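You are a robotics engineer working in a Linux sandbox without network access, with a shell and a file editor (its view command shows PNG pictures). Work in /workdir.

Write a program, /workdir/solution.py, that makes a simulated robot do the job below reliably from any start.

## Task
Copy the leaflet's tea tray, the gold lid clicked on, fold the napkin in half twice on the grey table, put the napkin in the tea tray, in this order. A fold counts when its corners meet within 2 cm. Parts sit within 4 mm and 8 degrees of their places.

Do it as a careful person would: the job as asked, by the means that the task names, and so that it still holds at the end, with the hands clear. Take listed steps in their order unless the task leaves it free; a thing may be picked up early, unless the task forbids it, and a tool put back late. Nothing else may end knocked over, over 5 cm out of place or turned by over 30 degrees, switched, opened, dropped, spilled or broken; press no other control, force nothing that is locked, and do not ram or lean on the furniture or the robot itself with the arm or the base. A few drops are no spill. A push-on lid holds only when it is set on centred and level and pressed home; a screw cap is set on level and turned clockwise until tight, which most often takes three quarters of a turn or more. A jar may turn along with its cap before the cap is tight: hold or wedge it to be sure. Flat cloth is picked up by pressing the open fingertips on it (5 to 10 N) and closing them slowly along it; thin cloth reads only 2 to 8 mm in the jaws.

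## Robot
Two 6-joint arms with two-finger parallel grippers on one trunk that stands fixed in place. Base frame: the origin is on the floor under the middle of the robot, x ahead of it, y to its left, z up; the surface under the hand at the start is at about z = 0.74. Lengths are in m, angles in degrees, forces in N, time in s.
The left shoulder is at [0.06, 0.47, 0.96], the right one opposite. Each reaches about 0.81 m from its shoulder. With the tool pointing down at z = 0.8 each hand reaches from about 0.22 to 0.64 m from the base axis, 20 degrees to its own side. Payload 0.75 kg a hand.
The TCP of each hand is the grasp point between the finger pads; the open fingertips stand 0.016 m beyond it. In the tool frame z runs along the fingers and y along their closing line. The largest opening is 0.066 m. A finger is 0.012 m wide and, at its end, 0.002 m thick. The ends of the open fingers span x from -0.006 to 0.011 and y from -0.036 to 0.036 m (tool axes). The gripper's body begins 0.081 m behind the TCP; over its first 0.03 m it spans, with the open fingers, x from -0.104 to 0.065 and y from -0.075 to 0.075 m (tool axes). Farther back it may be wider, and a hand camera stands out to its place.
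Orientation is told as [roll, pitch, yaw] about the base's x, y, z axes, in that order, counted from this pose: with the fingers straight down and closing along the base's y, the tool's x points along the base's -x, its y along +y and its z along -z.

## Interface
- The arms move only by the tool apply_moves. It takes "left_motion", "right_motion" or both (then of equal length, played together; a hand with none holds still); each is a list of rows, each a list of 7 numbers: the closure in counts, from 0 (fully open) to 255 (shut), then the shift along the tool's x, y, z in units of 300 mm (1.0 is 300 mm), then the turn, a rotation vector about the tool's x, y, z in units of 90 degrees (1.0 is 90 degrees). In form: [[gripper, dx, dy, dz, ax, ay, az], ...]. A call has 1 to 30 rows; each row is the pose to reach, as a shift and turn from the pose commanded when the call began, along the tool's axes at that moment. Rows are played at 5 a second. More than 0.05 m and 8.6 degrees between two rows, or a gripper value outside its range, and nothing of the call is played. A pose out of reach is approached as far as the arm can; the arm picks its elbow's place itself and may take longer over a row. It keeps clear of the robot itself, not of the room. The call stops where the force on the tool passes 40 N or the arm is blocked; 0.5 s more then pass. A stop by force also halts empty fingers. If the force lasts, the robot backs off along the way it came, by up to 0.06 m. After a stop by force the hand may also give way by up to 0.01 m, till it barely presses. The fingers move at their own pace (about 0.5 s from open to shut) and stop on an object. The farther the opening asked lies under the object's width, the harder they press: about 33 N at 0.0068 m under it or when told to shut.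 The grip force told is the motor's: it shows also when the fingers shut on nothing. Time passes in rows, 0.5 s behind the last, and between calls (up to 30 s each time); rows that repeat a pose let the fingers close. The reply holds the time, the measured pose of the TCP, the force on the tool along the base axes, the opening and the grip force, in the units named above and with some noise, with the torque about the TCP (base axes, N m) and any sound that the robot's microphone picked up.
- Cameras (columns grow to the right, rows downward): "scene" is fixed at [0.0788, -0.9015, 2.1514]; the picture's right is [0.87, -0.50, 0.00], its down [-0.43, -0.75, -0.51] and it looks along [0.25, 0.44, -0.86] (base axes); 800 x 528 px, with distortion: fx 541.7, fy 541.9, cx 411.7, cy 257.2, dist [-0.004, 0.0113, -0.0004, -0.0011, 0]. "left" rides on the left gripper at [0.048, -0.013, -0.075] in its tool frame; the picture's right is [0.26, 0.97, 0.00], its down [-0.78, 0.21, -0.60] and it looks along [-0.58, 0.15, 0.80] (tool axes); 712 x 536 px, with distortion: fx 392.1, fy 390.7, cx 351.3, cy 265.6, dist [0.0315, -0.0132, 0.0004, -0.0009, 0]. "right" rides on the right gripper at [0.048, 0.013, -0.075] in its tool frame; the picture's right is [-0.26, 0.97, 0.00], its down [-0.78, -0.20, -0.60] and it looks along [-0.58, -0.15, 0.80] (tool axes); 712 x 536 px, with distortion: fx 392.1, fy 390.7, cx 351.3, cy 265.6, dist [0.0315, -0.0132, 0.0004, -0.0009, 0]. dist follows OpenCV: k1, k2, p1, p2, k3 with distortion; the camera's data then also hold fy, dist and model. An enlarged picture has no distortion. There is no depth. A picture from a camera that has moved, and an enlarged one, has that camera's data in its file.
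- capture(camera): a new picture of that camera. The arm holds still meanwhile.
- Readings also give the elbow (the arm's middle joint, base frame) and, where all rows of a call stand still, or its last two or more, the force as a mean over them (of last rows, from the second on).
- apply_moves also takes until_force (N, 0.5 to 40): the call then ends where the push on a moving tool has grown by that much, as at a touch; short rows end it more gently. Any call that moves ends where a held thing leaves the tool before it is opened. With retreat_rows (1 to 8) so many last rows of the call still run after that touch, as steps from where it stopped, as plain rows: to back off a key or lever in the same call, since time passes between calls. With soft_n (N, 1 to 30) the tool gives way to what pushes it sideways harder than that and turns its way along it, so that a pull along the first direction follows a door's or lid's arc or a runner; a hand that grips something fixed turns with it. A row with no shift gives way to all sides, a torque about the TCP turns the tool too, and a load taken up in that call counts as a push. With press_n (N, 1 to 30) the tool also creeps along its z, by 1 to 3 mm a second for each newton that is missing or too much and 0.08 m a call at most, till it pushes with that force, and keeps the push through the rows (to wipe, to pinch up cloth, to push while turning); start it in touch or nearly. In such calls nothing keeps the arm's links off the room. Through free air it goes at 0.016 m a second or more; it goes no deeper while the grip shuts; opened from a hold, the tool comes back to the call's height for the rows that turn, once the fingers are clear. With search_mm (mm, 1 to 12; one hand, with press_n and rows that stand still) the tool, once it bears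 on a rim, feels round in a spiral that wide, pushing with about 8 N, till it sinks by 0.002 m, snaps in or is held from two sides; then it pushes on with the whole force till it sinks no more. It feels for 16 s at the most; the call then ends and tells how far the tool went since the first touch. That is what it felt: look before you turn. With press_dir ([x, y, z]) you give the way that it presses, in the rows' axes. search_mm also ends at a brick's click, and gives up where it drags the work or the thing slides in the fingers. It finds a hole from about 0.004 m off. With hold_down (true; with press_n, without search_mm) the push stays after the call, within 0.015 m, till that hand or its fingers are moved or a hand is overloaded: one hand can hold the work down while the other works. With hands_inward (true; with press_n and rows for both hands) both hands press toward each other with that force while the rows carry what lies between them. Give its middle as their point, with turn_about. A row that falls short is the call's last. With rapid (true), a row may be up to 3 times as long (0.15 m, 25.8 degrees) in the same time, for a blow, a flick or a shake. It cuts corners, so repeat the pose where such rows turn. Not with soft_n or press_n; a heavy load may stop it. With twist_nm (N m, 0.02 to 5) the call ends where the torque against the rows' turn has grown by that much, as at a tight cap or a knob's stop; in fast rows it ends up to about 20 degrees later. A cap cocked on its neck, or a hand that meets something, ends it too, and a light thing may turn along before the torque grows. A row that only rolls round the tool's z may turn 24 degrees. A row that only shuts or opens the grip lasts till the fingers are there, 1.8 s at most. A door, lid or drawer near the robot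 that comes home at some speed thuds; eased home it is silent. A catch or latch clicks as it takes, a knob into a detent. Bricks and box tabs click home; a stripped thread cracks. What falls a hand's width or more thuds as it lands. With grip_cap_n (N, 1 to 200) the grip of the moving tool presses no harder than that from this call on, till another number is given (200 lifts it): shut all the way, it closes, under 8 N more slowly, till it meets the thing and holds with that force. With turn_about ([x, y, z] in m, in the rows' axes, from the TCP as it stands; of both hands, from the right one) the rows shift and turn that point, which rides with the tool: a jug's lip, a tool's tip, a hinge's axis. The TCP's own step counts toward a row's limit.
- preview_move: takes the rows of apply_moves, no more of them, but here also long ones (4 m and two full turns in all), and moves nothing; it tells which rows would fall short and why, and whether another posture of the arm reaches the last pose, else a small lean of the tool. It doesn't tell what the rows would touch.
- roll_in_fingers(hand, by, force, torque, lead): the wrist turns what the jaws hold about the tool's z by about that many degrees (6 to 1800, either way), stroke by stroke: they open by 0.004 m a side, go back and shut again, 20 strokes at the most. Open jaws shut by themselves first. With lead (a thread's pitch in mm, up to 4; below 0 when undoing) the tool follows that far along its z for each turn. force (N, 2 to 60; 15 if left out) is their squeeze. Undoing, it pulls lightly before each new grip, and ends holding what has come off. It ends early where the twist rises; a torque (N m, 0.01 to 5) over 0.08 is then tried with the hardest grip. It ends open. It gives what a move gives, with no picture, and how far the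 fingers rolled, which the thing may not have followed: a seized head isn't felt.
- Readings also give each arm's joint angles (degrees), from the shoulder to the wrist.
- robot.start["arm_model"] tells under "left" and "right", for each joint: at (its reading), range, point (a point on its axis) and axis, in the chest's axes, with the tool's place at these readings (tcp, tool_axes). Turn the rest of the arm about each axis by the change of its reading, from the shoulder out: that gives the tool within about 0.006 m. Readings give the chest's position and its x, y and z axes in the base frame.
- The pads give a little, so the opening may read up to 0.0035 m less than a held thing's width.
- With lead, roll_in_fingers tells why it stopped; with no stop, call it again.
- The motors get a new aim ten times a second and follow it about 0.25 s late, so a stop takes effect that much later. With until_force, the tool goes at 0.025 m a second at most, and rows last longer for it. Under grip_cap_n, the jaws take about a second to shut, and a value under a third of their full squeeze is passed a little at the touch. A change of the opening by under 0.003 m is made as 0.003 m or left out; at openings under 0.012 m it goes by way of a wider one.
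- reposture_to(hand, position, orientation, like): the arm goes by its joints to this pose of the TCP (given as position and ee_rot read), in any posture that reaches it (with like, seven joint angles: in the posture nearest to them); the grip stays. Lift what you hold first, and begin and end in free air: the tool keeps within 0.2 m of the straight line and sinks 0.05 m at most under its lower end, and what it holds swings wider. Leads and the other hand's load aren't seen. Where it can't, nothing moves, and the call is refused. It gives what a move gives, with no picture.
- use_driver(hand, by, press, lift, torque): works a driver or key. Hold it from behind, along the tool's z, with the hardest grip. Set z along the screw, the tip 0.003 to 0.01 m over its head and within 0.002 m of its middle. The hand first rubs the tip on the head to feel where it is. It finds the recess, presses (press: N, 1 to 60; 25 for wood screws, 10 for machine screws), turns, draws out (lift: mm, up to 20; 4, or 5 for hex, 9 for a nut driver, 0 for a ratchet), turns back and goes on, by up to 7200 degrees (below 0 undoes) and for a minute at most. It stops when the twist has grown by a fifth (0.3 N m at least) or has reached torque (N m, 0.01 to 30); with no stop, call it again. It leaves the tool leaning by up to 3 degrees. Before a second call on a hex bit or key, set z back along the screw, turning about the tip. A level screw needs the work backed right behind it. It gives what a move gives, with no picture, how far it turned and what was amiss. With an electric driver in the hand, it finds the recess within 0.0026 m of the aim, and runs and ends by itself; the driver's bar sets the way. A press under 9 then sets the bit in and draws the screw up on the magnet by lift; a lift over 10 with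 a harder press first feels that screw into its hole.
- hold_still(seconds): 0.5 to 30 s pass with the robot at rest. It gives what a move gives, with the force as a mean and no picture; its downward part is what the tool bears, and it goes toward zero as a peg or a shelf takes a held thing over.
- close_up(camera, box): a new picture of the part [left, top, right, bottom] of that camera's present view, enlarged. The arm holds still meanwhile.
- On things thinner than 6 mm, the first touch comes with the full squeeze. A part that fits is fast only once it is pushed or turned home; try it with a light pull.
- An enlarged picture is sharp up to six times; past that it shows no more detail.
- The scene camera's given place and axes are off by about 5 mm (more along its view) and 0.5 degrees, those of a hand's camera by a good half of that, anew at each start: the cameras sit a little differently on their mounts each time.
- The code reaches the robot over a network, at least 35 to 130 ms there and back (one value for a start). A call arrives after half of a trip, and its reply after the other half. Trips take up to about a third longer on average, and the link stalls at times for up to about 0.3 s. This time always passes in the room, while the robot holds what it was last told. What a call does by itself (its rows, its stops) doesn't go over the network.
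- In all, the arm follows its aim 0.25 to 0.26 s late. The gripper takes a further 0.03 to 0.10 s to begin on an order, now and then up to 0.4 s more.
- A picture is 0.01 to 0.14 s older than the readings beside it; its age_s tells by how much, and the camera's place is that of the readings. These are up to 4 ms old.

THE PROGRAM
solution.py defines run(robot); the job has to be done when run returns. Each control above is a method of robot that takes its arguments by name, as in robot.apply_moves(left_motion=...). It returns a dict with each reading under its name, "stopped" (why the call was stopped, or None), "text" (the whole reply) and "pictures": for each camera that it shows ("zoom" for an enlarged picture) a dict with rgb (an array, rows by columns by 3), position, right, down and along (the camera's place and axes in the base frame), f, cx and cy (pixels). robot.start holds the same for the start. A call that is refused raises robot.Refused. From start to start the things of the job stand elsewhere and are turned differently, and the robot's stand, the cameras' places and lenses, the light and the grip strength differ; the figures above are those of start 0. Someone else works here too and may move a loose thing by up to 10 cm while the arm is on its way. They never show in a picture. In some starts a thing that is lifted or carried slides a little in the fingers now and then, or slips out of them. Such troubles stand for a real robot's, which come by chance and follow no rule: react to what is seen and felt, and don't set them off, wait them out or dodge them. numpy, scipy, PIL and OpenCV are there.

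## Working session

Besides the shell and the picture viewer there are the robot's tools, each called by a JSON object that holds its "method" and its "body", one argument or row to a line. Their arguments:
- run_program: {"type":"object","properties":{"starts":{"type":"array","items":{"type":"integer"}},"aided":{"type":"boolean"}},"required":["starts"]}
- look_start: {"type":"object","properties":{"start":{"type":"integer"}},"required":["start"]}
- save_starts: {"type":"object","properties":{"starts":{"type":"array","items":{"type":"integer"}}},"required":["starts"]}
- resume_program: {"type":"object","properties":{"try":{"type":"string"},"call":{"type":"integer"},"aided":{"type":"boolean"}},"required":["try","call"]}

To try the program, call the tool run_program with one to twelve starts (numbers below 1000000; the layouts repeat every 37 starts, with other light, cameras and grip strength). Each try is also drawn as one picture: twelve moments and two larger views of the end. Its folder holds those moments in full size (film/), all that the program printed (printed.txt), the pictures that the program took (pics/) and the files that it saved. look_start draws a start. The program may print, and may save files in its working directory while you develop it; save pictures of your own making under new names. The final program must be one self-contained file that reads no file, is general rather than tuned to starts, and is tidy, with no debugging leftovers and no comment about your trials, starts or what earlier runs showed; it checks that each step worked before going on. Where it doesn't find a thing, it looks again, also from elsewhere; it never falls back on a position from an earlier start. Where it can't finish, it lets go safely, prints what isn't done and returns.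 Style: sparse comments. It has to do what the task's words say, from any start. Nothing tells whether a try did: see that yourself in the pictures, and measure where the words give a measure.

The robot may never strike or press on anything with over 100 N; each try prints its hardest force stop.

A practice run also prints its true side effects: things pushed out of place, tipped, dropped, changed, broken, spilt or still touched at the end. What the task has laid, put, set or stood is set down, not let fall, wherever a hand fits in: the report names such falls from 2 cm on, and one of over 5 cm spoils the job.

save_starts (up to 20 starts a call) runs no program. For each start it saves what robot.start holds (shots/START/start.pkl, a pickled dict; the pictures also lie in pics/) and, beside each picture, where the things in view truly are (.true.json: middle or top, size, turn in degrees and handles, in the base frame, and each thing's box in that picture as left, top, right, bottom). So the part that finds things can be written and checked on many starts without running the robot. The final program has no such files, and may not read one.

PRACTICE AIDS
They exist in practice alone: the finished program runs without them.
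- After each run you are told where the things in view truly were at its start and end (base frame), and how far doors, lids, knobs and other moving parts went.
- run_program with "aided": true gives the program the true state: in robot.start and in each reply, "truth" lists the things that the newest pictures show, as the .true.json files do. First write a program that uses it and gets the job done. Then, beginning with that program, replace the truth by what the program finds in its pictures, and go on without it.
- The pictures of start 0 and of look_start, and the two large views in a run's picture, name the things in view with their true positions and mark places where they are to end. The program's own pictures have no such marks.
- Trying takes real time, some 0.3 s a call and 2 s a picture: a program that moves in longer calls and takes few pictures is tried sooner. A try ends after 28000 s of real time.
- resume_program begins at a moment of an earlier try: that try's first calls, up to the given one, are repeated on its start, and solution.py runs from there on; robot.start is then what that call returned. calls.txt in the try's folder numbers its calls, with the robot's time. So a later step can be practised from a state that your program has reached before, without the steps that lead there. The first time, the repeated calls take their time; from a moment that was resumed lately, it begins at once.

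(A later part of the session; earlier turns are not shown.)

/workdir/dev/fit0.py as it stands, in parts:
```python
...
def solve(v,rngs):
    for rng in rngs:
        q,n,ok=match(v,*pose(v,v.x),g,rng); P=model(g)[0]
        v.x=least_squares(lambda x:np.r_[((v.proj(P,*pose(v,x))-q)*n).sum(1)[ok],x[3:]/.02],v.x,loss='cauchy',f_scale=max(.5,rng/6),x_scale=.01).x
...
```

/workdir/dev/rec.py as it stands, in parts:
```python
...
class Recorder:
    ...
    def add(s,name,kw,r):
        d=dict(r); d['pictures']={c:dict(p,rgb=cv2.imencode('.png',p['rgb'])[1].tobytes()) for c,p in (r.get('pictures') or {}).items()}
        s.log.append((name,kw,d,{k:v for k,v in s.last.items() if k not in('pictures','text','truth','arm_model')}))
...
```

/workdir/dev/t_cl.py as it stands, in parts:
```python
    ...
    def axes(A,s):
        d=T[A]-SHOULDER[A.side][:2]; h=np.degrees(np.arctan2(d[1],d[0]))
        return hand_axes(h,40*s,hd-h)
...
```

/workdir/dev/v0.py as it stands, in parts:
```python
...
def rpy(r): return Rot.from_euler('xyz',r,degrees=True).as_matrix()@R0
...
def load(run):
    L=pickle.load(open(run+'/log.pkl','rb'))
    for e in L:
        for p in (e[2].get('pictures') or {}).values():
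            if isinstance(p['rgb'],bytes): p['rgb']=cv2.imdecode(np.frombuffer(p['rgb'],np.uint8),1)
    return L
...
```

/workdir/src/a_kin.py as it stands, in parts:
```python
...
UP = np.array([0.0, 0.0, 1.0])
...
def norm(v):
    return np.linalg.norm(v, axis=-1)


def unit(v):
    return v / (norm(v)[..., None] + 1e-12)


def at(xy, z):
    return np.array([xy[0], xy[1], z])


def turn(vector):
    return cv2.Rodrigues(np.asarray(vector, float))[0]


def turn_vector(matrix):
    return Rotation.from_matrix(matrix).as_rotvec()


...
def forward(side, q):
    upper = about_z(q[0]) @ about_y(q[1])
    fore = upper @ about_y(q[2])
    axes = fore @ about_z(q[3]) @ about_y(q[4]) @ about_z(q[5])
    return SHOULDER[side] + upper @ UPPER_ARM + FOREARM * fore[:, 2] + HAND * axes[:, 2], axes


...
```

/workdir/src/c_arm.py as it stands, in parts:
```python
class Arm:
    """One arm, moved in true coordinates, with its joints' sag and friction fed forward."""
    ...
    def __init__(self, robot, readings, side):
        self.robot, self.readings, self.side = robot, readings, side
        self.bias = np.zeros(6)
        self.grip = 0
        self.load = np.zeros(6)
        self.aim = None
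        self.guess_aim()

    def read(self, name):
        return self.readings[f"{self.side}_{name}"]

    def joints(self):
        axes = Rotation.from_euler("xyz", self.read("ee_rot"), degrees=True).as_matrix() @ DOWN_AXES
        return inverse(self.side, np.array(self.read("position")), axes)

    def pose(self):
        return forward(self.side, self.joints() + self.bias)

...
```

View /workdir/dev/n002.jpg

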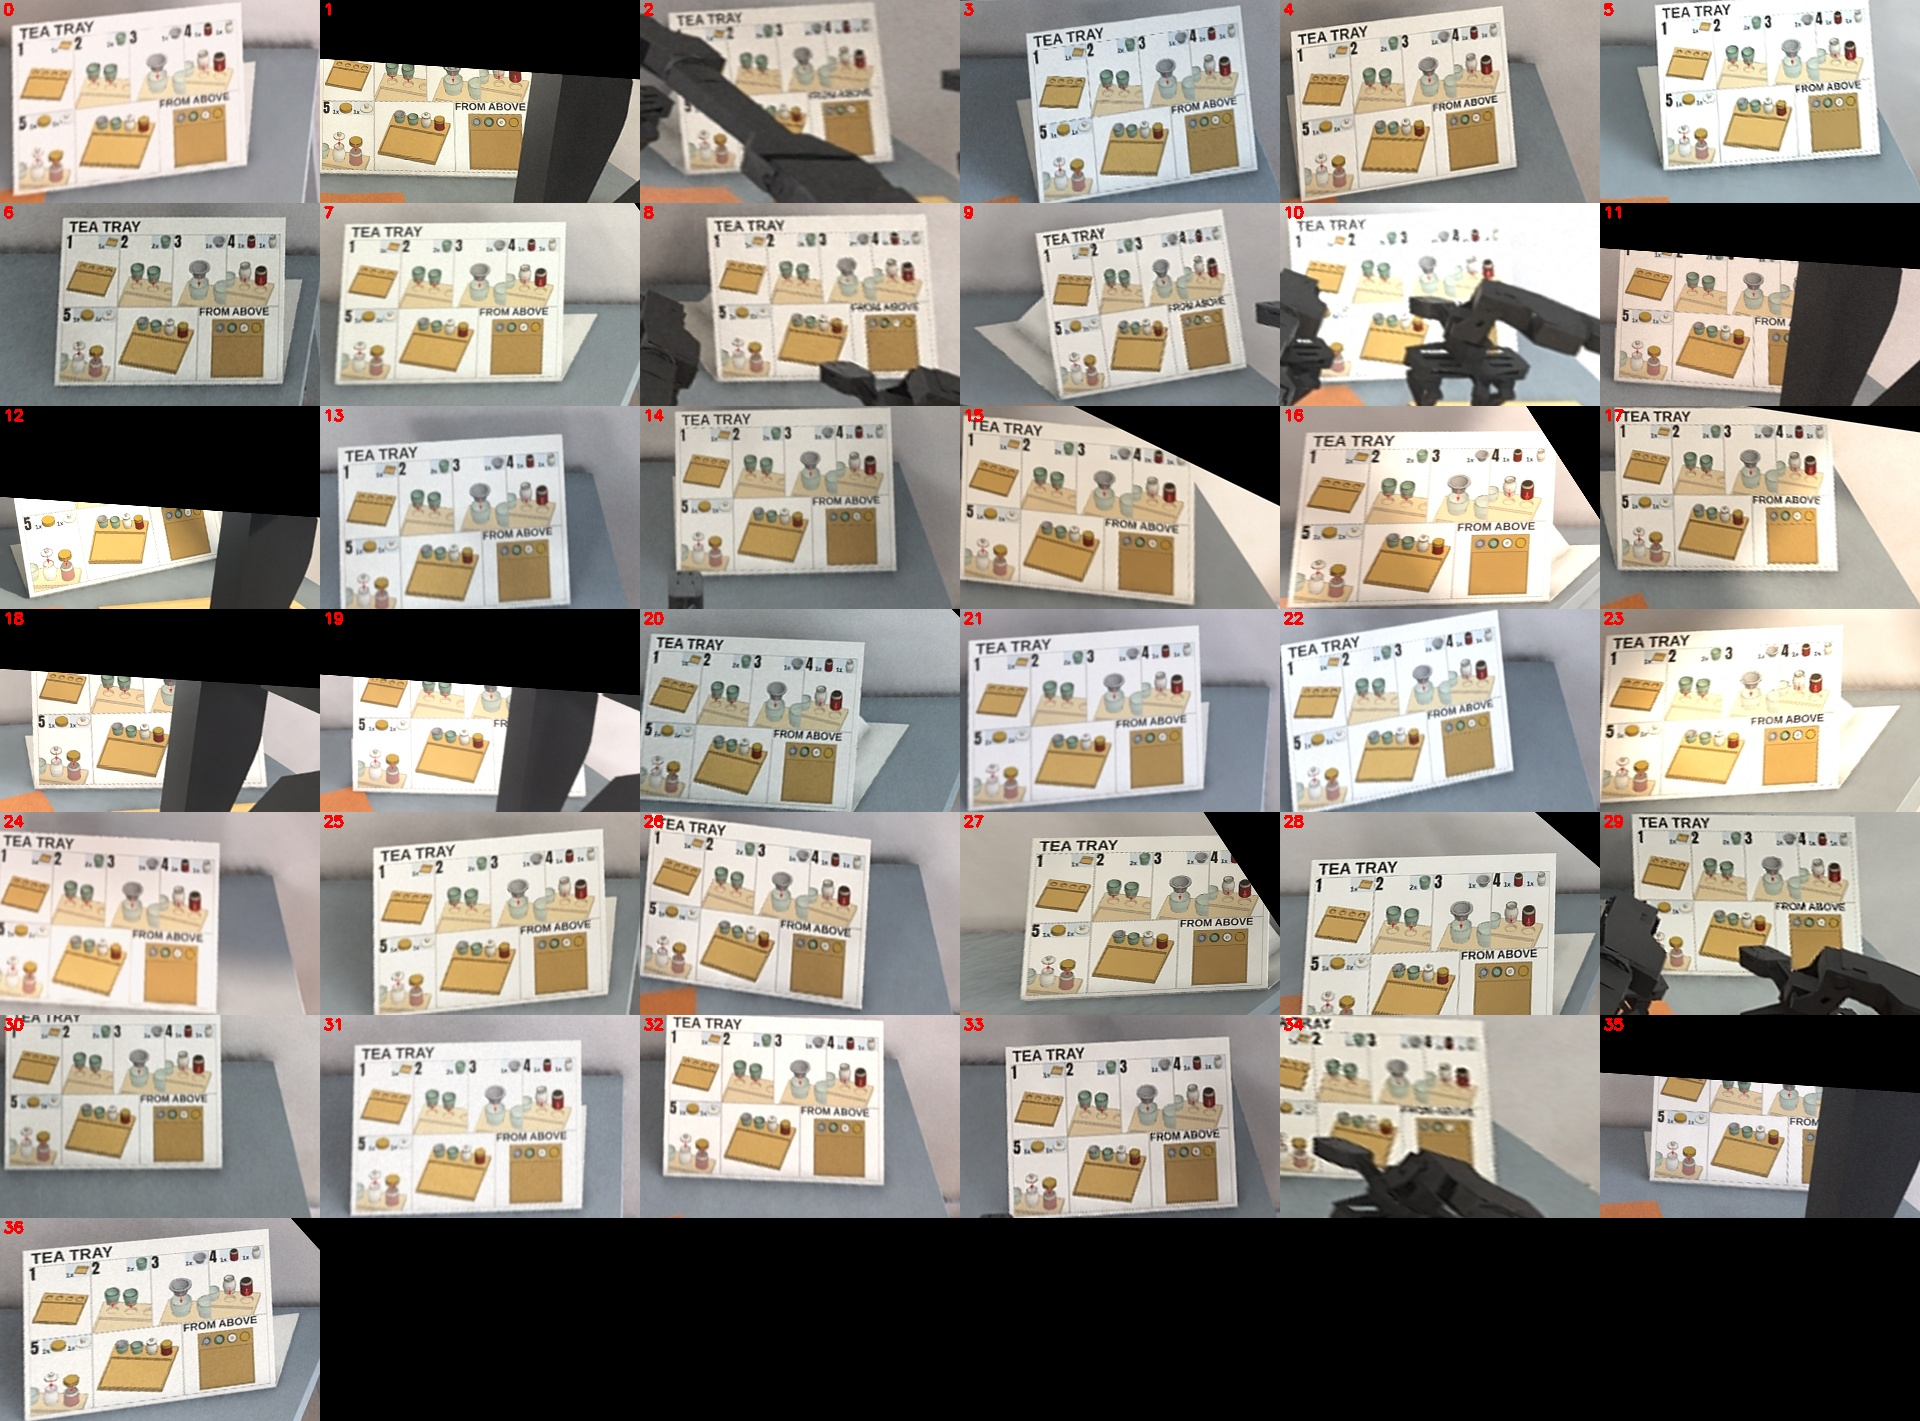

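```bash
cd /workdir && cat > dev/q.py <<'EOF'
import sys,json; sys.path.insert(0,'dev')
from v0 import *
np.set_printoptions(precision=4,suppress=True,linewidth=200)
L=load('runs/009_start2')
print({k:(v if k!='joints' else [(j['range']) for j in v]) for k,v in L[0][2]['arm_model']['left'].items()} if isinstance(L[0][2]['arm_model']['left'],dict) else L[0][2]['arm_model']['left'])
for e in L:
    for c,p in (e[2].get('pictures') or {}).items():
        if c=='scene': continue
        st=e[3]; R=rpy(st[c+'_ee_rot']); t=np.array(st[c+'_position'])
        print(e[0],c,R.T@(np.array(p['position'])-t),R.T@np.array(p['along']),R.T@np.array(p['right']),p['along'],st[c+'_ee_rot'])
D=[]
for s in range(37):
    T={}
    for c in ('scene','right','left'):
        for t in json.load(open(f'shots/{s}/pics/000_{c}.true.json'))['things']:
            if 'foot_top_z' in t: T[(t['name'],tuple(t['centre']))]=t
    for t in T.values():
        d=np.hypot(t['centre'][0]-.06,t['centre'][1]-.47)
        if d>.63: D.append((round(d,3),s,t['name'],t['centre'][:2]))
for d in sorted(D): print(d)
EOF
python dev/q.py
```

```text
{'at': [3.25, -6.66, 0.0, 97.18, 0.07, 90.58, 3.29], 'range': [[-175.0, 175.0], [-104.0, 70.0], [0.0, 0.0], [2.0, 178.0], [-175.0, 175.0], [-105.0, 126.0], [-175.0, 175.0]], 'point': [[0.06, 0.47, -0.048], [0.06, 0.47, 0.0], [0.06, 0.47, 0.0], [0.0843, 0.4686, 0.3049], [0.284, 0.4573, 0.3031], [0.3838, 0.4516, 0.3022], [0.3818, 0.4516, 0.1974]], 'axis': [[0.0, 0.0, -1.0], [0.0568, 0.9984, 0.0], [0.0, 0.0, 0.0], [0.0568, 0.9984, 0.0], [-0.9983, 0.0568, 0.0091], [0.0567, 0.9984, -0.0012], [0.0192, 0.0002, 0.9998]], 'slides': [False, False, False, False, False, False, False], 'tcp': [0.3801, 0.4516, 0.1024], 'tool_axes': [[-0.9998, -0.0014, 0.0184], [-0.0014, 1.0, -0.0001],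 [-0.0184, -0.0002, -0.9998]]}
start right [ 0.0491  0.0123 -0.0757] [-0.5769 -0.1528  0.8024] [-0.2561  0.9666 -0.    ] [ 0.5697 -0.1656 -0.805 ] [-1.2, 0.6, 0.4]
start left [ 0.048  -0.0128 -0.0748] [-0.5789  0.1525  0.801 ] [0.2549 0.9669 0.0002] [ 0.5631  0.1535 -0.812 ] [0.0, 1.1, 0.1]
capture right [ 0.0495  0.0123 -0.075 ] [-0.5768 -0.1532  0.8025] [-0.2574  0.9664 -0.0004] [ 0.3009 -0.1541 -0.9412] [-0.1, 18.0, 0.1]
capture right [ 0.0496  0.0128 -0.0751] [-0.5781 -0.1528  0.8015] [-0.2547  0.967   0.0007] [ 0.3299 -0.0431 -0.943 ] [0.0, 18.4, 19.9]
capture right [ 0.0496  0.0129 -0.0751] [-0.5769 -0.1529  0.8024] [-0.2573  0.9664 -0.0008] [ 0.3275  0.0713 -0.9422] [-0.1, 18.2, 39.7]
capture left [ 0.0482 -0.0133 -0.0752] [-0.5781  0.1535  0.8014] [ 0.2554  0.9669 -0.001 ] [ 0.338   0.012  -0.9411] [-0.1, 18.0, -24.7]
capture left [ 0.048  -0.0128 -0.0752] [-0.5778  0.1528  0.8017] [ 0.2555  0.9669 -0.0002] [ 0.2988  0.1523 -0.9421] [0.0, 18.2, -0.1]
capture left [ 0.0482 -0.0126 -0.0751] [-0.5774  0.1532  0.802 ] [ 0.2559  0.9667 -0.0004] [ 0.3369  0.0268 -0.9412] [0.0, 18.0, -22.4]
capture left [ 0.0478 -0.0129 -0.0749] [-0.5774  0.1536  0.8019] [ 0.2562  0.9667 -0.0008] [ 0.5942  0.0659 -0.8016] [0.1, 0.0, -8.7]
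capture left [ 0.0479 -0.0132 -0.0748] [-0.5785  0.153   0.8012] [0.2558 0.9667 0.    ] [ 0.5521  0.235  -0.8   ] [-0.3, -0.2, 8.7]
capture left [ 0.0478 -0.0132 -0.0749] [-0.5783  0.1534  0.8012] [ 0.2557  0.9668 -0.0007] [ 0.5987  0.0667 -0.7982] [0.0, -0.3, -8.4]
capture left [ 0.0482 -0.013  -0.0749] [-0.5778  0.1532  0.8017] [ 0.2554  0.9669 -0.0008] [ 0.5512  0.2365 -0.8002] [-0.2, -0.2, 8.7]
capture left [ 0.0482 -0.013  -0.0749] [-0.5788  0.1527  0.801 ] [ 0.2545  0.967  -0.0006] [ 0.5777  0.1632 -0.7997] [0.1, -0.1, 0.9]
capture left [ 0.0479 -0.0131 -0.0747] [-0.5785  0.1534  0.8011] [ 0.2555  0.9669 -0.0007] [ 0.5399  0.2559 -0.8019] [-0.3, 0.0, 10.9]
(np.float64(0.635), 20, 'honey pot', [0.676, 0.314])
(np.float64(0.635), 29, 'tea strainer', [0.666, 0.279])
(np.float64(0.639), 11, 'honey pot', [0.667, 0.27])
(np.float64(0.646), 0, 'small tea cup', [0.694, 0.344])
(np.float64(0.647), 30, 'tea strainer', [0.687, 0.309])
(np.float64(0.648), 17, 'honey pot', [0.684, 0.296])
(np.float64(0.648), 26, 'honey pot', [0.696, 0.344])
(np.float64(0.65), 13, 'tea strainer', [0.694, 0.327])
(np.float64(0.65), 16, 'tea strainer', [0.645, 0.187])
(np.float64(0.657), 1, 'honey pot', [0.683, 0.26])
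(np.float64(0.658), 31, 'tea strainer', [0.692, 0.286])
(np.float64(0.661), 33, 'honey pot lid', [0.676, 0.231])
(np.float64(0.664), 23, 'tea strainer', [0.671, 0.21])
(np.float64(0.667), 22, 'tea strainer', [0.672, 0.205])
(np.float64(0.668), 3, 'small tea cup', [0.724, 0.394])
(np.float64(0.669), 35, 'caddy lid', [0.671, 0.197])
(np.float64(0.672), 33, 'tea strainer', [0.645, 0.14])
(np.float64(0.673), 25, 'tea strainer', [0.685, 0.221])
(np.float64(0.676), 6, 'tea caddy', [0.678, 0.195])
(np.float64(0.688), 12, 'honey pot', [0.728, 0.306])
(np.float64(0.69), 9, 'honey pot', [0.713, 0.247])
(np.float64(0.692), 15, 'tea strainer', [0.711, 0.234])
(np.float64(0.692), 25, 'small tea cup', [0.75, 0.423])
(np.float64(0.693), 34, 'caddy lid', [0.696, 0.196])
(np.float64(0.695), 36, 'tea strainer', [0.685, 0.167])
(np.float64(0.702), 8, 'tea strainer', [0.716, 0.221])
(np.float64(0.702), 19, 'tea strainer', [0.704, 0.19])
(np.float64(0.703), 15, 'tea caddy', [0.672, 0.124])
(np.float64(0.705), 24, 'tea caddy', [0.742, 0.293])
(np.float64(0.711), 14, 'tea strainer', [0.73, 0.232])
(np.float64(0.721), 7, 'tea strainer', [0.727, 0.196])
(np.float64(0.734), 18, 'tea strainer', [0.772, 0.29])
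(np.float64(0.734), 26, 'tea strainer', [0.698, 0.107])
(np.float64(0.845), 9, 'tea tray', [0.44, -0.285])
(np.float64(0.845), 12, 'tea tray', [0.44, -0.285])
(np.float64(0.845), 20, 'tea tray', [0.44, -0.285])
(np.float64(0.845), 24, 'tea tray', [0.44, -0.285])
(np.float64(0.87), 1, 'tea tray', [0.39, -0.335])
(np.float64(0.87), 32, 'tea tray', [0.39, -0.335])
(np.float64(0.89), 4, 'tea tray', [0.44, -0.335])
(np.float64(0.89), 21, 'tea tray', [0.44, -0.335])
(np.float64(0.89), 25, 'tea tray', [0.44, -0.335])
(np.float64(0.936), 3, 'tea tray', [0.44, -0.385])
(np.float64(0.936), 5, 'tea tray', [0.44, -0.385])
(np.float64(0.936), 6, 'tea tray', [0.44, -0.385])
(np.float64(0.936), 10, 'tea tray', [0.44, -0.385])
(np.float64(0.936), 13, 'tea tray', [0.44, -0.385])
(np.float64(0.936), 19, 'tea tray', [0.44, -0.385])
(np.float64(0.936), 22, 'tea tray', [0.44, -0.385])
(np.float64(0.936), 23, 'tea tray', [0.44, -0.385])
(np.float64(0.936), 29, 'tea tray', [0.44, -0.385])
(np.float64(0.936), 30, 'tea tray', [0.44, -0.385])
(np.float64(0.982), 17, 'tea tray', [0.44, -0.435])
(np.float64(0.982), 27, 'tea tray', [0.44, -0.435])
(np.float64(0.982), 31, 'tea tray', [0.44, -0.435])
(np.float64(1.028), 0, 'tea tray', [0.44, -0.485])
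(np.float64(1.028), 14, 'tea tray', [0.44, -0.485])
(np.float64(1.028), 33, 'tea tray', [0.44, -0.485])
```

```bash
cd /workdir && cat > src/b_see.py <<'EOF'


class Kind:
    """A round part: its outer profile and its rings as (radius, height) in mm."""

    def __init__(self, name, colour, profile, rings, grasp):
        self.name, self.colour = name, colour
        self.radii, self.heights = np.array(profile).T / 1000
        self.rings = np.array(rings) / 1000
        self.height, self.radius = self.heights[-1], self.radii.max()
        self.grasp = grasp / 1000
        self.width = 2 * self.radius_at(self.grasp)

    def radius_at(self, heights):
        return np.interp(heights, self.heights, self.radii)

    def depth(self, place, axis, points):
        """How deep points lie in the part; below 0 outside it."""
        offsets = points - place
        z = offsets @ axis
        r = np.sqrt(np.maximum((offsets ** 2).sum(-1) - z ** 2, 0))
        return np.minimum(self.radius_at(z) - r, np.minimum(z, self.height - z))

    def hides(self, place, axis, points, eye, margin):
        rays = unit(eye - points)
        nearest = ((place + axis * self.height / 2 - points) * rays).sum(-1)
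        steps = np.clip(nearest[:, None] + np.linspace(-0.045, 0.045, 46), 0.001, norm(eye - points)[:, None])
        return self.depth(place, axis, points[:, None] + steps[..., None] * rays[:, None]).max(1) > -margin

    def edges(self, place, axes, eye):
        axis = axes[:, 2]
        height = (eye - place) @ axis
        out = eye - place - height * axis
        u = unit(out)
        v = np.cross(axis, u)
        a = np.linspace(0, 2 * np.pi, 48, endpoint=False)[:, None]
        points = [r * (np.cos(a) * u + np.sin(a) * v) + z * axis for r, z in self.rings]
        tangents = [np.cos(a) * v - np.sin(a) * u] * len(points)
        z = np.arange(0.002, self.height - 0.001, 0.003)
        r, slope = self.radius_at(z), (self.radius_at(z + 0.0005) - self.radius_at(z - 0.0005)) / 0.001
        cosine = (r + slope * (height - z)) / (norm(out) + 1e-9)
        z, r, slope, cosine = (x[(abs(cosine) < 0.97) & (abs(slope) < 0.7), None] for x in (z, r, slope, cosine))
        for side in (1, -1):
            outward = cosine * u + side * np.sqrt(1 - cosine ** 2) * v
            points.append(r * outward + z * axis)
            tangents.append(axis + slope * outward)
        points, tangents = place + np.vstack(points), np.vstack(tangents)
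        seen = ~self.hides(place, axis, points, eye, -0.0004)
        return points[seen], tangents[seen]


CUP = Kind("cup", "green", [(20, 0), (21, 1), (21.1, 12), (22.8, 20), (25.7, 31), (26.6, 40), (26.7, 53), (26, 54)],
           [(26.5, 53.6), (23.8, 53.6), (20.9, 0.6)], 46)
POT = Kind("honey pot", "white", [(20, 0), (21, 1), (21, 12), (23.2, 18), (25.5, 32), (24.8, 45), (19.2, 63), (21, 74), (20.3, 75)],
           [(20.8, 74.6), (18.3, 74.6), (20.9, 0.6)], 40)
CADDY = Kind("caddy", "red", [(25.1, 0), (25.1, 56), (23.3, 56.1), (23.3, 66), (22.5, 67)],
             [(23.1, 66.4), (20.4, 67), (25.1, 56), (25.1, 0.3)], 48)
GOLD_LID = Kind("gold lid", "gold", [(26, 0), (26, 15), (25, 16)], [(25.7, 15.5), (26, 0.2)], 8)
POT_LID = Kind("pot lid", "white", [(14, 0), (14, 6.9), (22.5, 7), (22.5, 9.5), (7, 12.5), (7, 19), (7.7, 26), (5, 29)],
               [(22.5, 8.5)], 21)
STRAINER = Kind("strainer", "grey", [(17, 0), (22.5, 25.9), (28.6, 26), (28.6, 29)], [(28.6, 29), (21.8, 29), (17, 0.3)], 27)
PARTS = [CUP, CUP, STRAINER, POT, CADDY, POT_LID, GOLD_LID]

TABLE_Z, TRAY_HEIGHT, SOCKET_DEPTH = 0.74, 0.018, 0.012
TRAY_HALF = np.array([0.16, 0.15])
BASIN = np.array([[-0.153, -0.143], [0.066, 0.143]])
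SOCKETS = np.array([[0.113, 0.105, 0.0225], [0.113, 0.035, 0.0225], [0.113, -0.035, 0.0225], [0.113, -0.105, 0.026]])


def box_corners(low, high):
    return np.array([[low[0], low[1]], [high[0], low[1]], [high[0], high[1]], [low[0], high[1]]])


def tray_edges(place, axes, eye):
    """The tray's outline, basin and sockets, each running with the bright wood on its left."""
    eye = axes.T @ (eye - place)
    points, tangents = [], []
    for corners, outer in ((box_corners(-TRAY_HALF, TRAY_HALF), True), (box_corners(*BASIN)[::-1], False)):
        for a, b in zip(corners, np.roll(corners, -1, 0)):
            side_shows = outer and cross(b - a, eye[:2] - a) < 0
            line = a + np.linspace(0.02, 0.98, 56)[:, None] * (b - a)
            points.append(np.c_[line, np.full(56, 0 if side_shows else TRAY_HEIGHT)])
            tangents.append(np.tile(at(unit(b - a), 0), (56, 1)))
    a = np.linspace(0, 2 * np.pi, 40, endpoint=False)
    for x, y, r in SOCKETS:
        points.append(np.c_[x + r * np.cos(a), y + r * np.sin(a), 0 * a + TRAY_HEIGHT])
        tangents.append(np.c_[np.sin(a), -np.cos(a), 0 * a])
    return place + np.vstack(points) @ axes.T, np.vstack(tangents) @ axes.T


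def finger_edges(opening):
    """The fingers' outline in the tool frame, running with the finger on its right."""
    tip_back, tip_front = np.array([-1.23, -0.1, 15]), np.array([8.55, -0.1, 15])
    lines = [(tip_back, tip_front, 8, 0.15, 0.85), ([8.55, 2.27, 15], [15.73, 17.03, -20], 20, 0.04, 0.75),
             ([-17.39, 4.37, -30], tip_back, 24, 0, 0.96)]
    points, tangents = [], []
    for side in (1, -1):
        for a, b, count, begin, end in lines:
            a, b = ((np.array(p) / 1000 + [0, opening / 2, 0]) * [1, side, 1] for p in (a, b))
            points.append(a + np.linspace(begin, end, count)[:, None] * (b - a))
            tangents.append(np.tile(unit(b - a) * side, (count, 1)))
    return np.vstack(points), np.vstack(tangents)


class Fit:
    """Where a model's edges lie in a picture, and what share of them was found there."""

    def __init__(self, place, axes, share=0.0, count=0, in_view=0.0):
        self.place, self.axes, self.share, self.count, self.in_view = place, axes, share, count, in_view
        self.axis = axes[:, 2]


class View:
    """A picture of a hand's camera, without its distortion, placed by the arm's calibration."""

    FINGER = np.array([[-1.2, -0.1, 15], [8.6, -0.1, 15], [8.6, 2.3, 15], [14.5, 14.5, -14], [24, 38, -40], [5, 60, -60],
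                       [-28.2, 7.4, -60]]) / 1000

    def __init__(self, picture, arm):
        self.arm, self.joints, self.opening = arm, arm.joints(), arm.read("opening")
        self.f, self.centre = picture["f"], np.array([picture["cx"], picture["cy"]])
        lens = np.array([[self.f, 0, picture["cx"]], [0, self.f, picture["cy"]], [0, 0, 1]])
        given = lens * [[1, 1, 1], [1, picture.get("fy", self.f) / self.f, 1], [1, 1, 1]]
        size = picture["rgb"].shape[1::-1]
        maps = cv2.initUndistortRectifyMap(given, np.array(picture.get("dist", [0] * 5), float), None, lens, size, cv2.CV_32FC1)
        rgb = cv2.remap(picture["rgb"], *maps, cv2.INTER_CUBIC, borderMode=cv2.BORDER_REPLICATE)
        self.rgb = cv2.GaussianBlur(rgb.astype(np.float32), (0, 0), 0.8)
        self.update()

    def update(self):
        self.tool = forward(self.arm.side, self.joints + self.arm.bias)
        self.eye, self.axes = compose(self.tool, self.arm.camera)
        hidden = np.zeros(self.rgb.shape[:2], np.uint8)
        for side in (1, -1):
            corners = (self.FINGER + [0, self.opening / 2, 0]) * [1, side, 1]
            cv2.fillPoly(hidden, [np.round(self.project(self.tool[0] + corners @ self.tool[1].T)).astype(np.int32)], 1)
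        self.clear = cv2.dilate(hidden, np.ones((9, 9), np.uint8)) == 0
        self.clear[:3] = self.clear[-3:] = self.clear[:, :3] = self.clear[:, -3:] = False

    def project(self, points):
        local = (points - self.eye) @ self.axes
        return np.clip(local[..., :2] / np.maximum(local[..., 2:], 0.003) * self.f + self.centre, -9000, 9000)

    def sample(self, pixels):
        flat = pixels.reshape(len(pixels), -1, 2).astype(np.float32)
        return cv2.remap(self.rgb, flat, None, cv2.INTER_LINEAR, borderMode=cv2.BORDER_REPLICATE).reshape(*pixels.shape[:-1], 3)

    def shows(self, pixels):
        spots = np.clip(np.round(pixels).astype(int), 0, np.array(self.clear.shape[::-1]) - 1)
        return self.clear[spots[..., 1], spots[..., 0]]

    def unhidden(self, points, things, margin=0.002):
        seen = self.shows(self.project(points))
        for thing in things:
            if seen.any():
                seen[seen] = ~thing.kind.hides(thing.place, thing.axis, points[seen], self.eye, margin)
        return seen

    def steps_across(self, pixels, normals, reach, tint):
        """Edge strength (0 to 1) at half-pixel steps along the normals, and each peak's exact offset."""
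        offsets = np.arange(-2 * reach - 3, 2 * reach + 4) / 2
        spots = pixels[:, None] + offsets[:, None] * normals[:, None]
        along = normals[:, None, ::-1] * [1, -1]
        before, after = self.sample(spots - 1.5 * along), self.sample(spots + 1.5 * along)
        colours = (before + after + self.sample(spots)) / 3
        change = colours[:, 4:] - colours[:, :-4]
        size = norm(change) if tint is None else np.maximum(change @ tint, 0)
        left, middle, right = size[:, :-2], size[:, 1:-1], size[:, 2:]
        peak = (middle >= left) & (middle > right) & self.shows(spots[:, 3:-3])
        contrast = np.maximum(middle - 0.8 * norm(after - before)[:, 3:-3], 0) / (colours[:, 3:-3].mean(2) + 60)
        exact = offsets[3:-3] + 0.25 * (left - right) / np.minimum(left - 2 * middle + right, -1e-6)
        return peak * contrast ** 2 / (contrast ** 2 + 0.045 ** 2), exact

    def fit(self, edges, place, axes, spread, things=(), tint=None, pivot=0.0):
        """Lays a model's edges on the picture's: a random search within the spread (3 shifts, 3 turns), then least squares."""
        spread, change = np.array(spread, float), np.zeros(6)
        middle = place + pivot * axes[:, 2]
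        draws = np.random.default_rng(0).normal(size=(2500, 6)) * spread
        draws[0] = 0
        for scale in (1, 0.5, 0.25, 0.1, 0, 0, 0, 0):
            rotation = turn(change[3:])
            fit = Fit(middle + change[:3] + rotation @ (place - middle), rotation @ axes)
            points, tangents = edges(fit.place, fit.axes, self.eye)
            seen = self.unhidden(points, things)
            if seen.sum() < 12:
                return fit
            points, tangents = points[seen], tangents[seen]
            pixels = self.project(points)
            normals = unit(self.project(points + 1e-4 * tangents) - pixels)[:, ::-1] * [1, -1]
            moves = [*np.eye(3), *(np.cross(e, points - middle - change[:3]) for e in np.eye(3))]
            slopes = np.array([((self.project(points + 1e-5 * m) - pixels) * normals).sum(1) for m in moves]).T / 1e-5
            if scale:
                shifts = (scale * draws @ slopes.T).astype(np.float32)
                reach = int(min(2.5 * shifts.std(0).max(), 90)) + 3
                strength = self.steps_across(pixels, normals, reach, tint)[0]
                slack = max(0.22 * shifts.std(), 0.7)
                soft = strength.copy()
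                for k in range(1, int(4 * slack) + 1):
                    near = strength * np.exp(-(k / 2 / slack) ** 2 / 2)
                    soft[:, k:], soft[:, :-k] = np.maximum(soft[:, k:], near[:, :-k]), np.maximum(soft[:, :-k], near[:, k:])
                    soft[:, k:] = np.maximum(soft[:, k:], near[:, :-k])
                soft[:, [0, -1]] = 0
                scores = soft[np.arange(len(points)), np.clip(np.round(2 * (shifts + reach)).astype(int), 0, 4 * reach)].mean(1)
                change += scale * draws[np.argmax(scores - 0.006 * (((change + scale * draws) / (spread + 1e-9)) ** 2).sum(1))]
            else:
                strength, exact = self.steps_across(pixels, normals, 3, tint)
                best = np.arange(len(points)), np.argmax(strength * np.exp(-(np.arange(-6, 7) / 5) ** 2), 1)
                strength, misses = strength[best], np.clip(exact[best], -4, 4)
                weights = 0.5 * strength / (1 + (misses / 0.8) ** 2)
                prior = np.diag(1 / (spread + 1e-6) ** 2)
                change += np.linalg.solve(slopes.T * weights @ slopes + prior, slopes.T @ (weights * misses) - prior @ change)
        fit.share, fit.count, fit.in_view = np.mean(strength * np.exp(-(misses / 1.5) ** 2)), len(points), seen.mean()
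        return fit

    def fit_part(self, kind, place, axis, spread, things=()):
        return self.fit(kind.edges, place, axes_about(axis), spread, things, pivot=kind.rings[0][1])

    def fit_tray(self, place, axes, spread, things=()):
        return self.fit(tray_edges, place, axes, spread, things, tint=np.array([0.7, 0.6, -0.5]))

    def fit_camera(self):
        """The camera's pose in the tool frame, from where the open fingers lie in the picture."""
        points, tangents = finger_edges(self.opening)
        self.clear[3:-3, 3:-3] = True
        fit = self.fit(lambda place, axes, eye: (place + points @ axes.T, tangents @ axes.T), *self.tool,
                       [0.003] * 3 + [0.004] * 3, tint=np.full(3, 0.6), pivot=-0.075)
        return relative((fit.place, fit.axes), (self.eye, self.axes)), fit.share
EOF
python - <<'EOF'
import re
s=open('/workdir/src/a_kin.py').read()
s=s.replace('''def turn(vector):''','''def cross(a, b):
    return a[..., 0] * b[..., 1] - a[..., 1] * b[..., 0]


def compose(outer, inner):
    return outer[0] + outer[1] @ inner[0], outer[1] @ inner[1]


def relative(frame, pose):
    return frame[1].T @ (pose[0] - frame[0]), frame[1].T @ pose[1]


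def swing(a, b):
    """The shortest turn that takes direction a to b."""
    normal = np.cross(a, b)
    return turn(unit(normal if norm(normal) > 1e-9 else np.array([1.0, 0, 0])) * np.arctan2(norm(normal), a @ b))


def axes_about(axis):
    return swing(UP, axis)


def turn(vector):''')
open('/workdir/src/a_kin.py','w').write(s)
EOF
cat > dev/lab.py <<'EOF'
import pickle,json,glob,time,sys
import numpy as np, cv2
np.set_printoptions(precision=2,suppress=True,linewidth=200)
for f in sorted(glob.glob('/workdir/src/[a-e]_*.py')): exec(compile(open(f).read(),f,'exec'))
NAMES={'small tea cup':CUP,'honey pot':POT,'honey pot lid':POT_LID,'tea caddy':CADDY,'caddy lid':GOLD_LID,'tea strainer':STRAINER}
def load(run):
    L=pickle.load(open(run+'/log.pkl','rb'))
    for e in L:
        for p in (e[2].get('pictures') or {}).values():
            if isinstance(p['rgb'],bytes): p['rgb']=cv2.imdecode(np.frombuffer(p['rgb'],np.uint8),1)
    return L
def true_things(s):
    T={}
    for c in ('scene','right','left'):
        for t in json.load(open(f'/workdir/shots/{s%37}/pics/000_{c}.true.json'))['things']:
            T[(t['name'],tuple(t.get('centre',[0])) if 'cup' in t['name'] else 0)]=t
    return list(T.values())
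def draw(v,pts,im=None,col=(0,0,255)):
    if im is None: im=np.ascontiguousarray(v.rgb[:,:,::-1].astype(np.uint8))
    for u in v.project(pts): cv2.circle(im,(int(u[0]*8),int(u[1]*8)),8,col,-1,cv2.LINE_AA,3)
    return im
def sheet(ims,name,cols=3,w=600):
    ims=[cv2.resize(i,(w,int(w*ims[0].shape[0]/ims[0].shape[1])),interpolation=cv2.INTER_AREA) for i in ims]
    while len(ims)%cols: ims.append(ims[0]*0)
    cv2.imwrite(name,np.vstack([np.hstack(ims[i:i+cols]) for i in range(0,len(ims),cols)]),[1,88])
EOF
python - <<'EOF'
s=open('/workdir/src/c_arm.py').read()
s=s.replace("""        self.bias = np.zeros(6)
""","""        self.bias = np.zeros(6)
        s = 1 if side == "left" else -1
        sight = np.array([[0.256 * s, 0.967, 0], [-0.7755, 0.205 * s, -0.597], [-0.577, 0.153 * s, 0.802]]).T
        self.camera = np.array([0.048, -0.013 * s, -0.075]), turn(turn_vector(sight))
""")
open('/workdir/src/c_arm.py','w').write(s)
EOF
cat > dev/e1.py <<'EOF'
exec(open('/workdir/dev/lab.py').read())
ims=[];X=[]
t0=time.time()
for s in range(37):
    d=pickle.load(open(f'shots/{s}/start.pkl','rb'))
    for h in ('left','right'):
        A=Arm(None,d,h); c0=A.camera; v=View(d['pictures'][h],A); A.camera,sh=v.fit_camera()
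        v=View(d['pictures'][h],A); c1=A.camera; A.camera,sh2=v.fit_camera(); v.update()
        X.append(np.r_[(A.camera[0]-c0[0])*1000,np.degrees(turn_vector(A.camera[1]@c0[1].T)),sh,sh2,norm(A.camera[0]-c1[0])*1000])
        if s in (3,12,20):
            im=draw(v,v.tool[0]+finger_edges(v.opening)[0]@v.tool[1].T); im[~v.clear,1]+=60; ims.append(im)
X=np.array(X); print(time.time()-t0,X.std(0),X.min(0),X.max(0)); print(X[[7,25]])
sheet(ims,'dev/n003.jpg',3,500)
EOF
python dev/e1.py
```

```text
4.773262977600098 [2.39 1.78 2.91 0.15 0.11 0.18 0.01 0.01 0.06] [-4.54 -3.67 -6.64 -0.51 -0.25 -0.35  0.92  0.93  0.02] [5.72 5.03 6.23 0.32 0.28 0.54 0.99 0.99 0.25]
[[ 1.16 -3.67  1.49 -0.03  0.11  0.17  0.99  0.99  0.06]
 [-3.97 -0.23  2.14 -0.04 -0.16  0.    0.99  0.99  0.07]]
```

View /workdir/dev/n003.jpg

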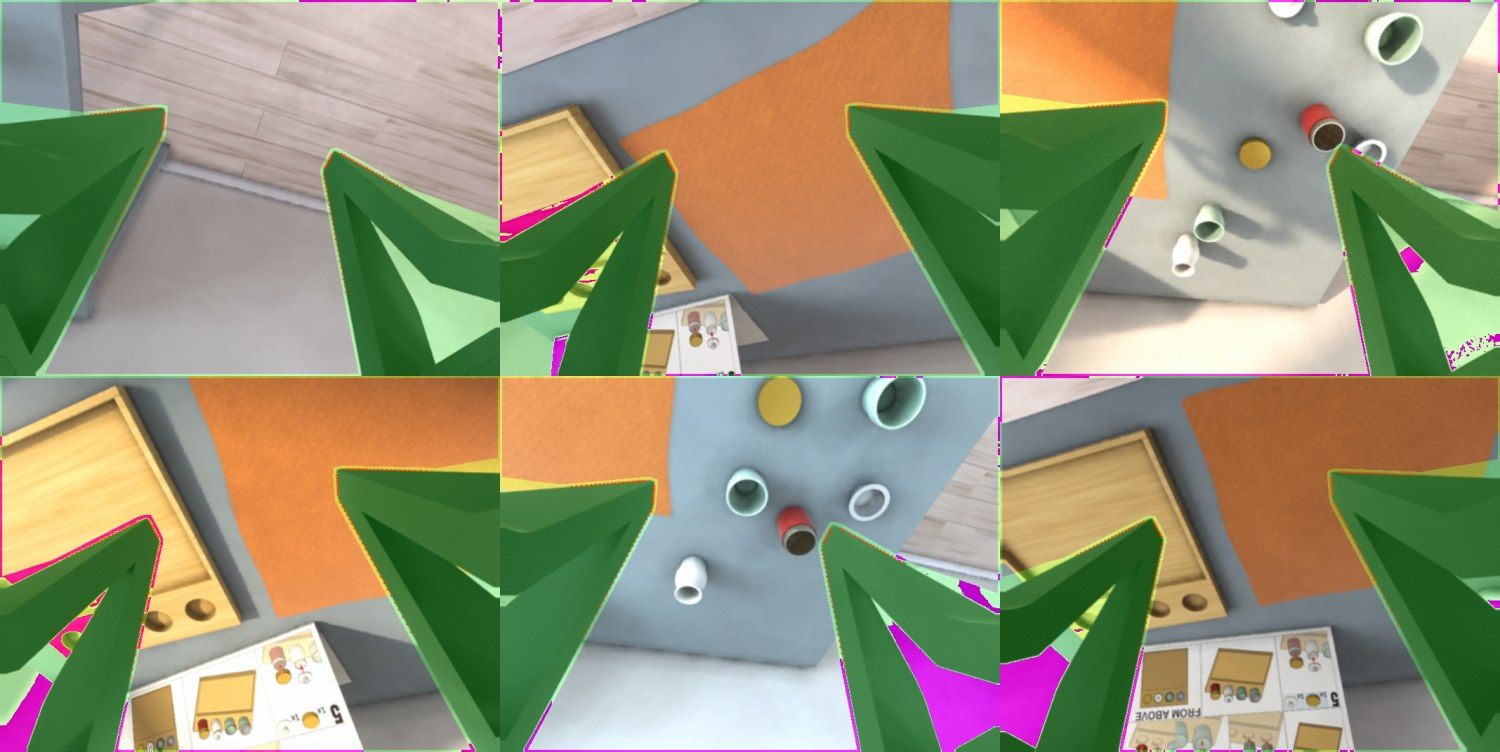

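```bash
cd /workdir && python - <<'EOF'
s=open('/workdir/src/b_see.py').read()
s=s.replace("[24, 38, -40], [5, 60, -60]","[21, 29, -40], [5, 45, -60]")
s=s.replace("""                soft = strength.copy()
                for k in range(1, int(4 * slack) + 1):
                    near = strength * np.exp(-(k / 2 / slack) ** 2 / 2)
                    soft[:, k:], soft[:, :-k] = np.maximum(soft[:, k:], near[:, :-k]), np.maximum(soft[:, :-k], near[:, k:])
                    soft[:, k:] = np.maximum(soft[:, k:], near[:, :-k])
""","""                soft = strength.copy()
                for k in range(1, int(4 * slack) + 1):
                    near = strength * np.exp(-(k / 2 / slack) ** 2 / 2)
                    soft[:, k:] = np.maximum(soft[:, k:], near[:, :-k])
                    soft[:, :-k] = np.maximum(soft[:, :-k], near[:, k:])
""")
s+='''
    def from_above(self, z, low, high, cell):
        """The picture laid on a level plane: the plane's points, their colours and which of them show."""
        x, y = np.meshgrid(np.arange(low[0], high[0], cell), np.arange(low[1], high[1], cell))
        points = np.dstack([x, y, np.full_like(x, z)])
        pixels = self.project(points)
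        return points, self.sample(pixels), self.shows(pixels)

    def likely_places(self, outlines, z, low, high, cell, blur, count):
        """Where on a level plane the picture's edges best follow one of the outlines (points and tangents about 0)."""
        border = max(abs(points).max() for points, _ in outlines) + cell
        points, colours, shown = self.from_above(z, np.subtract(low, border), np.add(high, border), cell)
        gy, gx = np.gradient(np.log(colours + 40), axis=(0, 1))
        energy = (gx ** 2 + gy ** 2).sum(2) + 0.025 ** 2
        fields = [cv2.GaussianBlur(f / energy * shown, (0, 0), blur / cell) for f in ((gy ** 2 - gx ** 2).sum(2), -2 * (gx * gy).sum(2))]
        half, scores = int(border / cell) + 1, []
        for outline, tangents in outlines:
            columns, rows = (np.round(outline[:, :2] / cell).astype(int) + half).T
            angles, score = 2 * np.arctan2(tangents[:, 1], tangents[:, 0]), 0
            for field, weights in zip(fields, (np.cos(angles), np.sin(angles))):
                kernel = np.zeros((2 * half + 1, 2 * half + 1), np.float32)
                np.add.at(kernel, (rows, columns), weights / len(outline))
                score = score + cv2.filter2D(field.astype(np.float32), -1, kernel, borderType=cv2.BORDER_CONSTANT)
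            scores.append(score * np.all((points[..., :2] >= low) & (points[..., :2] <= high), 2))
        best = np.max(scores, 0)
        peaks = np.argwhere((best > 0.08) & (best >= cv2.dilate(best, np.ones((13, 13), np.uint8))))
        peaks = sorted(map(tuple, peaks), key=lambda peak: -best[peak])[:count]
        return [(points[peak], np.argmax([score[peak] for score in scores])) for peak in peaks]

    def likely_parts(self, kind, low, high, count):
        a = np.linspace(0, 2 * np.pi, 120, endpoint=False)
        radius, height = kind.rings[0]
        rings = [(np.c_[np.cos(a), np.sin(a)] * radius * scale, np.c_[-np.sin(a), np.cos(a)]) for scale in (0.88, 0.94, 1, 1.06)]
        return [p - height * UP for p, _ in self.likely_places(rings, TABLE_Z + height, low, high, 0.0015, 0.001, count)]

    def colour_of(self, kind, fit):
        """The median colour of the part's outside."""
        a, z = (g.ravel()[:, None] for g in np.meshgrid(np.linspace(0, 6.1, 30), np.linspace(0.1, 0.8, 6) * kind.height))
        ring = np.cos(a) * fit.axes[:, 0] + np.sin(a) * fit.axes[:, 1]
        wall = fit.place + kind.radius_at(z) * ring + z * fit.axis
        wall = wall[(ring * unit(self.eye - wall)).sum(1) > 0.25]
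        top = fit.place + (kind.rings[0][0] - 0.0014) * ring[:60] + kind.rings[0][1] * fit.axis
        points = wall if kind is CADDY and len(wall) > 10 else top
        pixels = self.project(points)
        pixels = pixels[self.shows(pixels)]
        return np.median(self.sample(pixels), 0) if len(pixels) else np.zeros(3)
'''
open('/workdir/src/b_see.py','w').write(s)
EOF
cat > dev/data.py <<'EOF'
def views(hand='left',starts=True,runs=True):
    if starts:
        for s in range(37):
            d=pickle.load(open(f'/workdir/shots/{s}/start.pkl','rb'))
            A=Arm(None,d,hand); A.camera,sh=View(d['pictures'][hand],A).fit_camera()
            yield s,'start',View(d['pictures'][hand],A)
    if runs:
        for run in sorted(glob.glob('/workdir/runs/009_*')):
            s=int(run.split('start')[1]); L=load(run); d=dict(L[0][2])
            A=Arm(None,d,hand); A.camera,sh=View(d['pictures'][hand],A).fit_camera()
            for i,e in enumerate(L):
                if e[0]=='capture' and hand in e[2]['pictures']:
                    d.update(e[3]); yield s,i,View(e[2]['pictures'][hand],A)
EOF
cat > dev/e2.py <<'EOF'
exec(open('/workdir/dev/lab.py').read()); exec(open('/workdir/dev/data.py').read())
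R=[];ims=[];t0=time.time()
for s,i,v in views():
    T=[(NAMES[t['name']],at(t['centre'],.74)) for t in true_things(s) if t['name'] in NAMES]
    _,col,sh=v.from_above(.74,(.3,.25),(.75,.55),.004); c=col[sh]; c=c[(c.max(1)-c.min(1))<.3*c.max(1)] if len(c) else c
    grey=np.median(c,0) if len(c)>50 else np.full(3,np.nan)
    im=None
    for kind in dict.fromkeys(PARTS):
        for p in v.likely_parts(kind,(.2,.05),(.85,.65),6):
            rng=norm(p-v.eye)
            f=v.fit_part(kind,p,UP,[.004,.004,.05*rng,.05,.05,0])
            dist,tk=min(((norm((f.place-q)[:2]),k.name) for k,q in T if k is kind))
            R.append(dict(s=s,i=i,kind=kind.name,share=f.share,count=f.count,inview=f.in_view,place=f.place,axis=f.axis,rng=rng,dist=dist,col=v.colour_of(kind,f),grey=grey))
            if f.share>.55 and f.in_view>.4:
                im=draw(v,kind.edges(f.place,f.axes,v.eye)[0],im); cv2.putText(im,'%s %.2f'%(kind.name,f.share),tuple(int(a) for a in v.project(f.place)+[0,12*(PARTS.index(kind)-3)]),0,.5,(255,0,0),1)
    if im is not None and s in(12,15) and i!='start': ims.append(im)
print(time.time()-t0)
pickle.dump(R,open('dev/e2.pkl','wb')); sheet(ims[:12],'dev/n004.jpg',3,640)
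EOF
python dev/e2.py
```

```text
Traceback (most recent call last):
  File "/workdir/dev/e2.py", line 12, in <module>
    dist,tk=min(((norm((f.place-q)[:2]),k.name) for k,q in T if k is kind))
            ~~~^^^^^^^^^^^^^^^^^^^^^^^^^^^^^^^^^^^^^^^^^^^^^^^^^^^^^^^^^^^^
ValueError: min() iterable argument is empty
```

View /workdir/dev/n004.jpg

```text
The path /workdir/dev/n004.jpg does not exist. Please provide a valid path.
```

```bash
cd /workdir && sed -i 's/for k,q in T if k is kind))/for k,q in T if k is kind),default=(np.nan,0))/' dev/e2.py && python dev/e2.py
```

```text
176.5399022102356
```

View /workdir/dev/n004.jpg

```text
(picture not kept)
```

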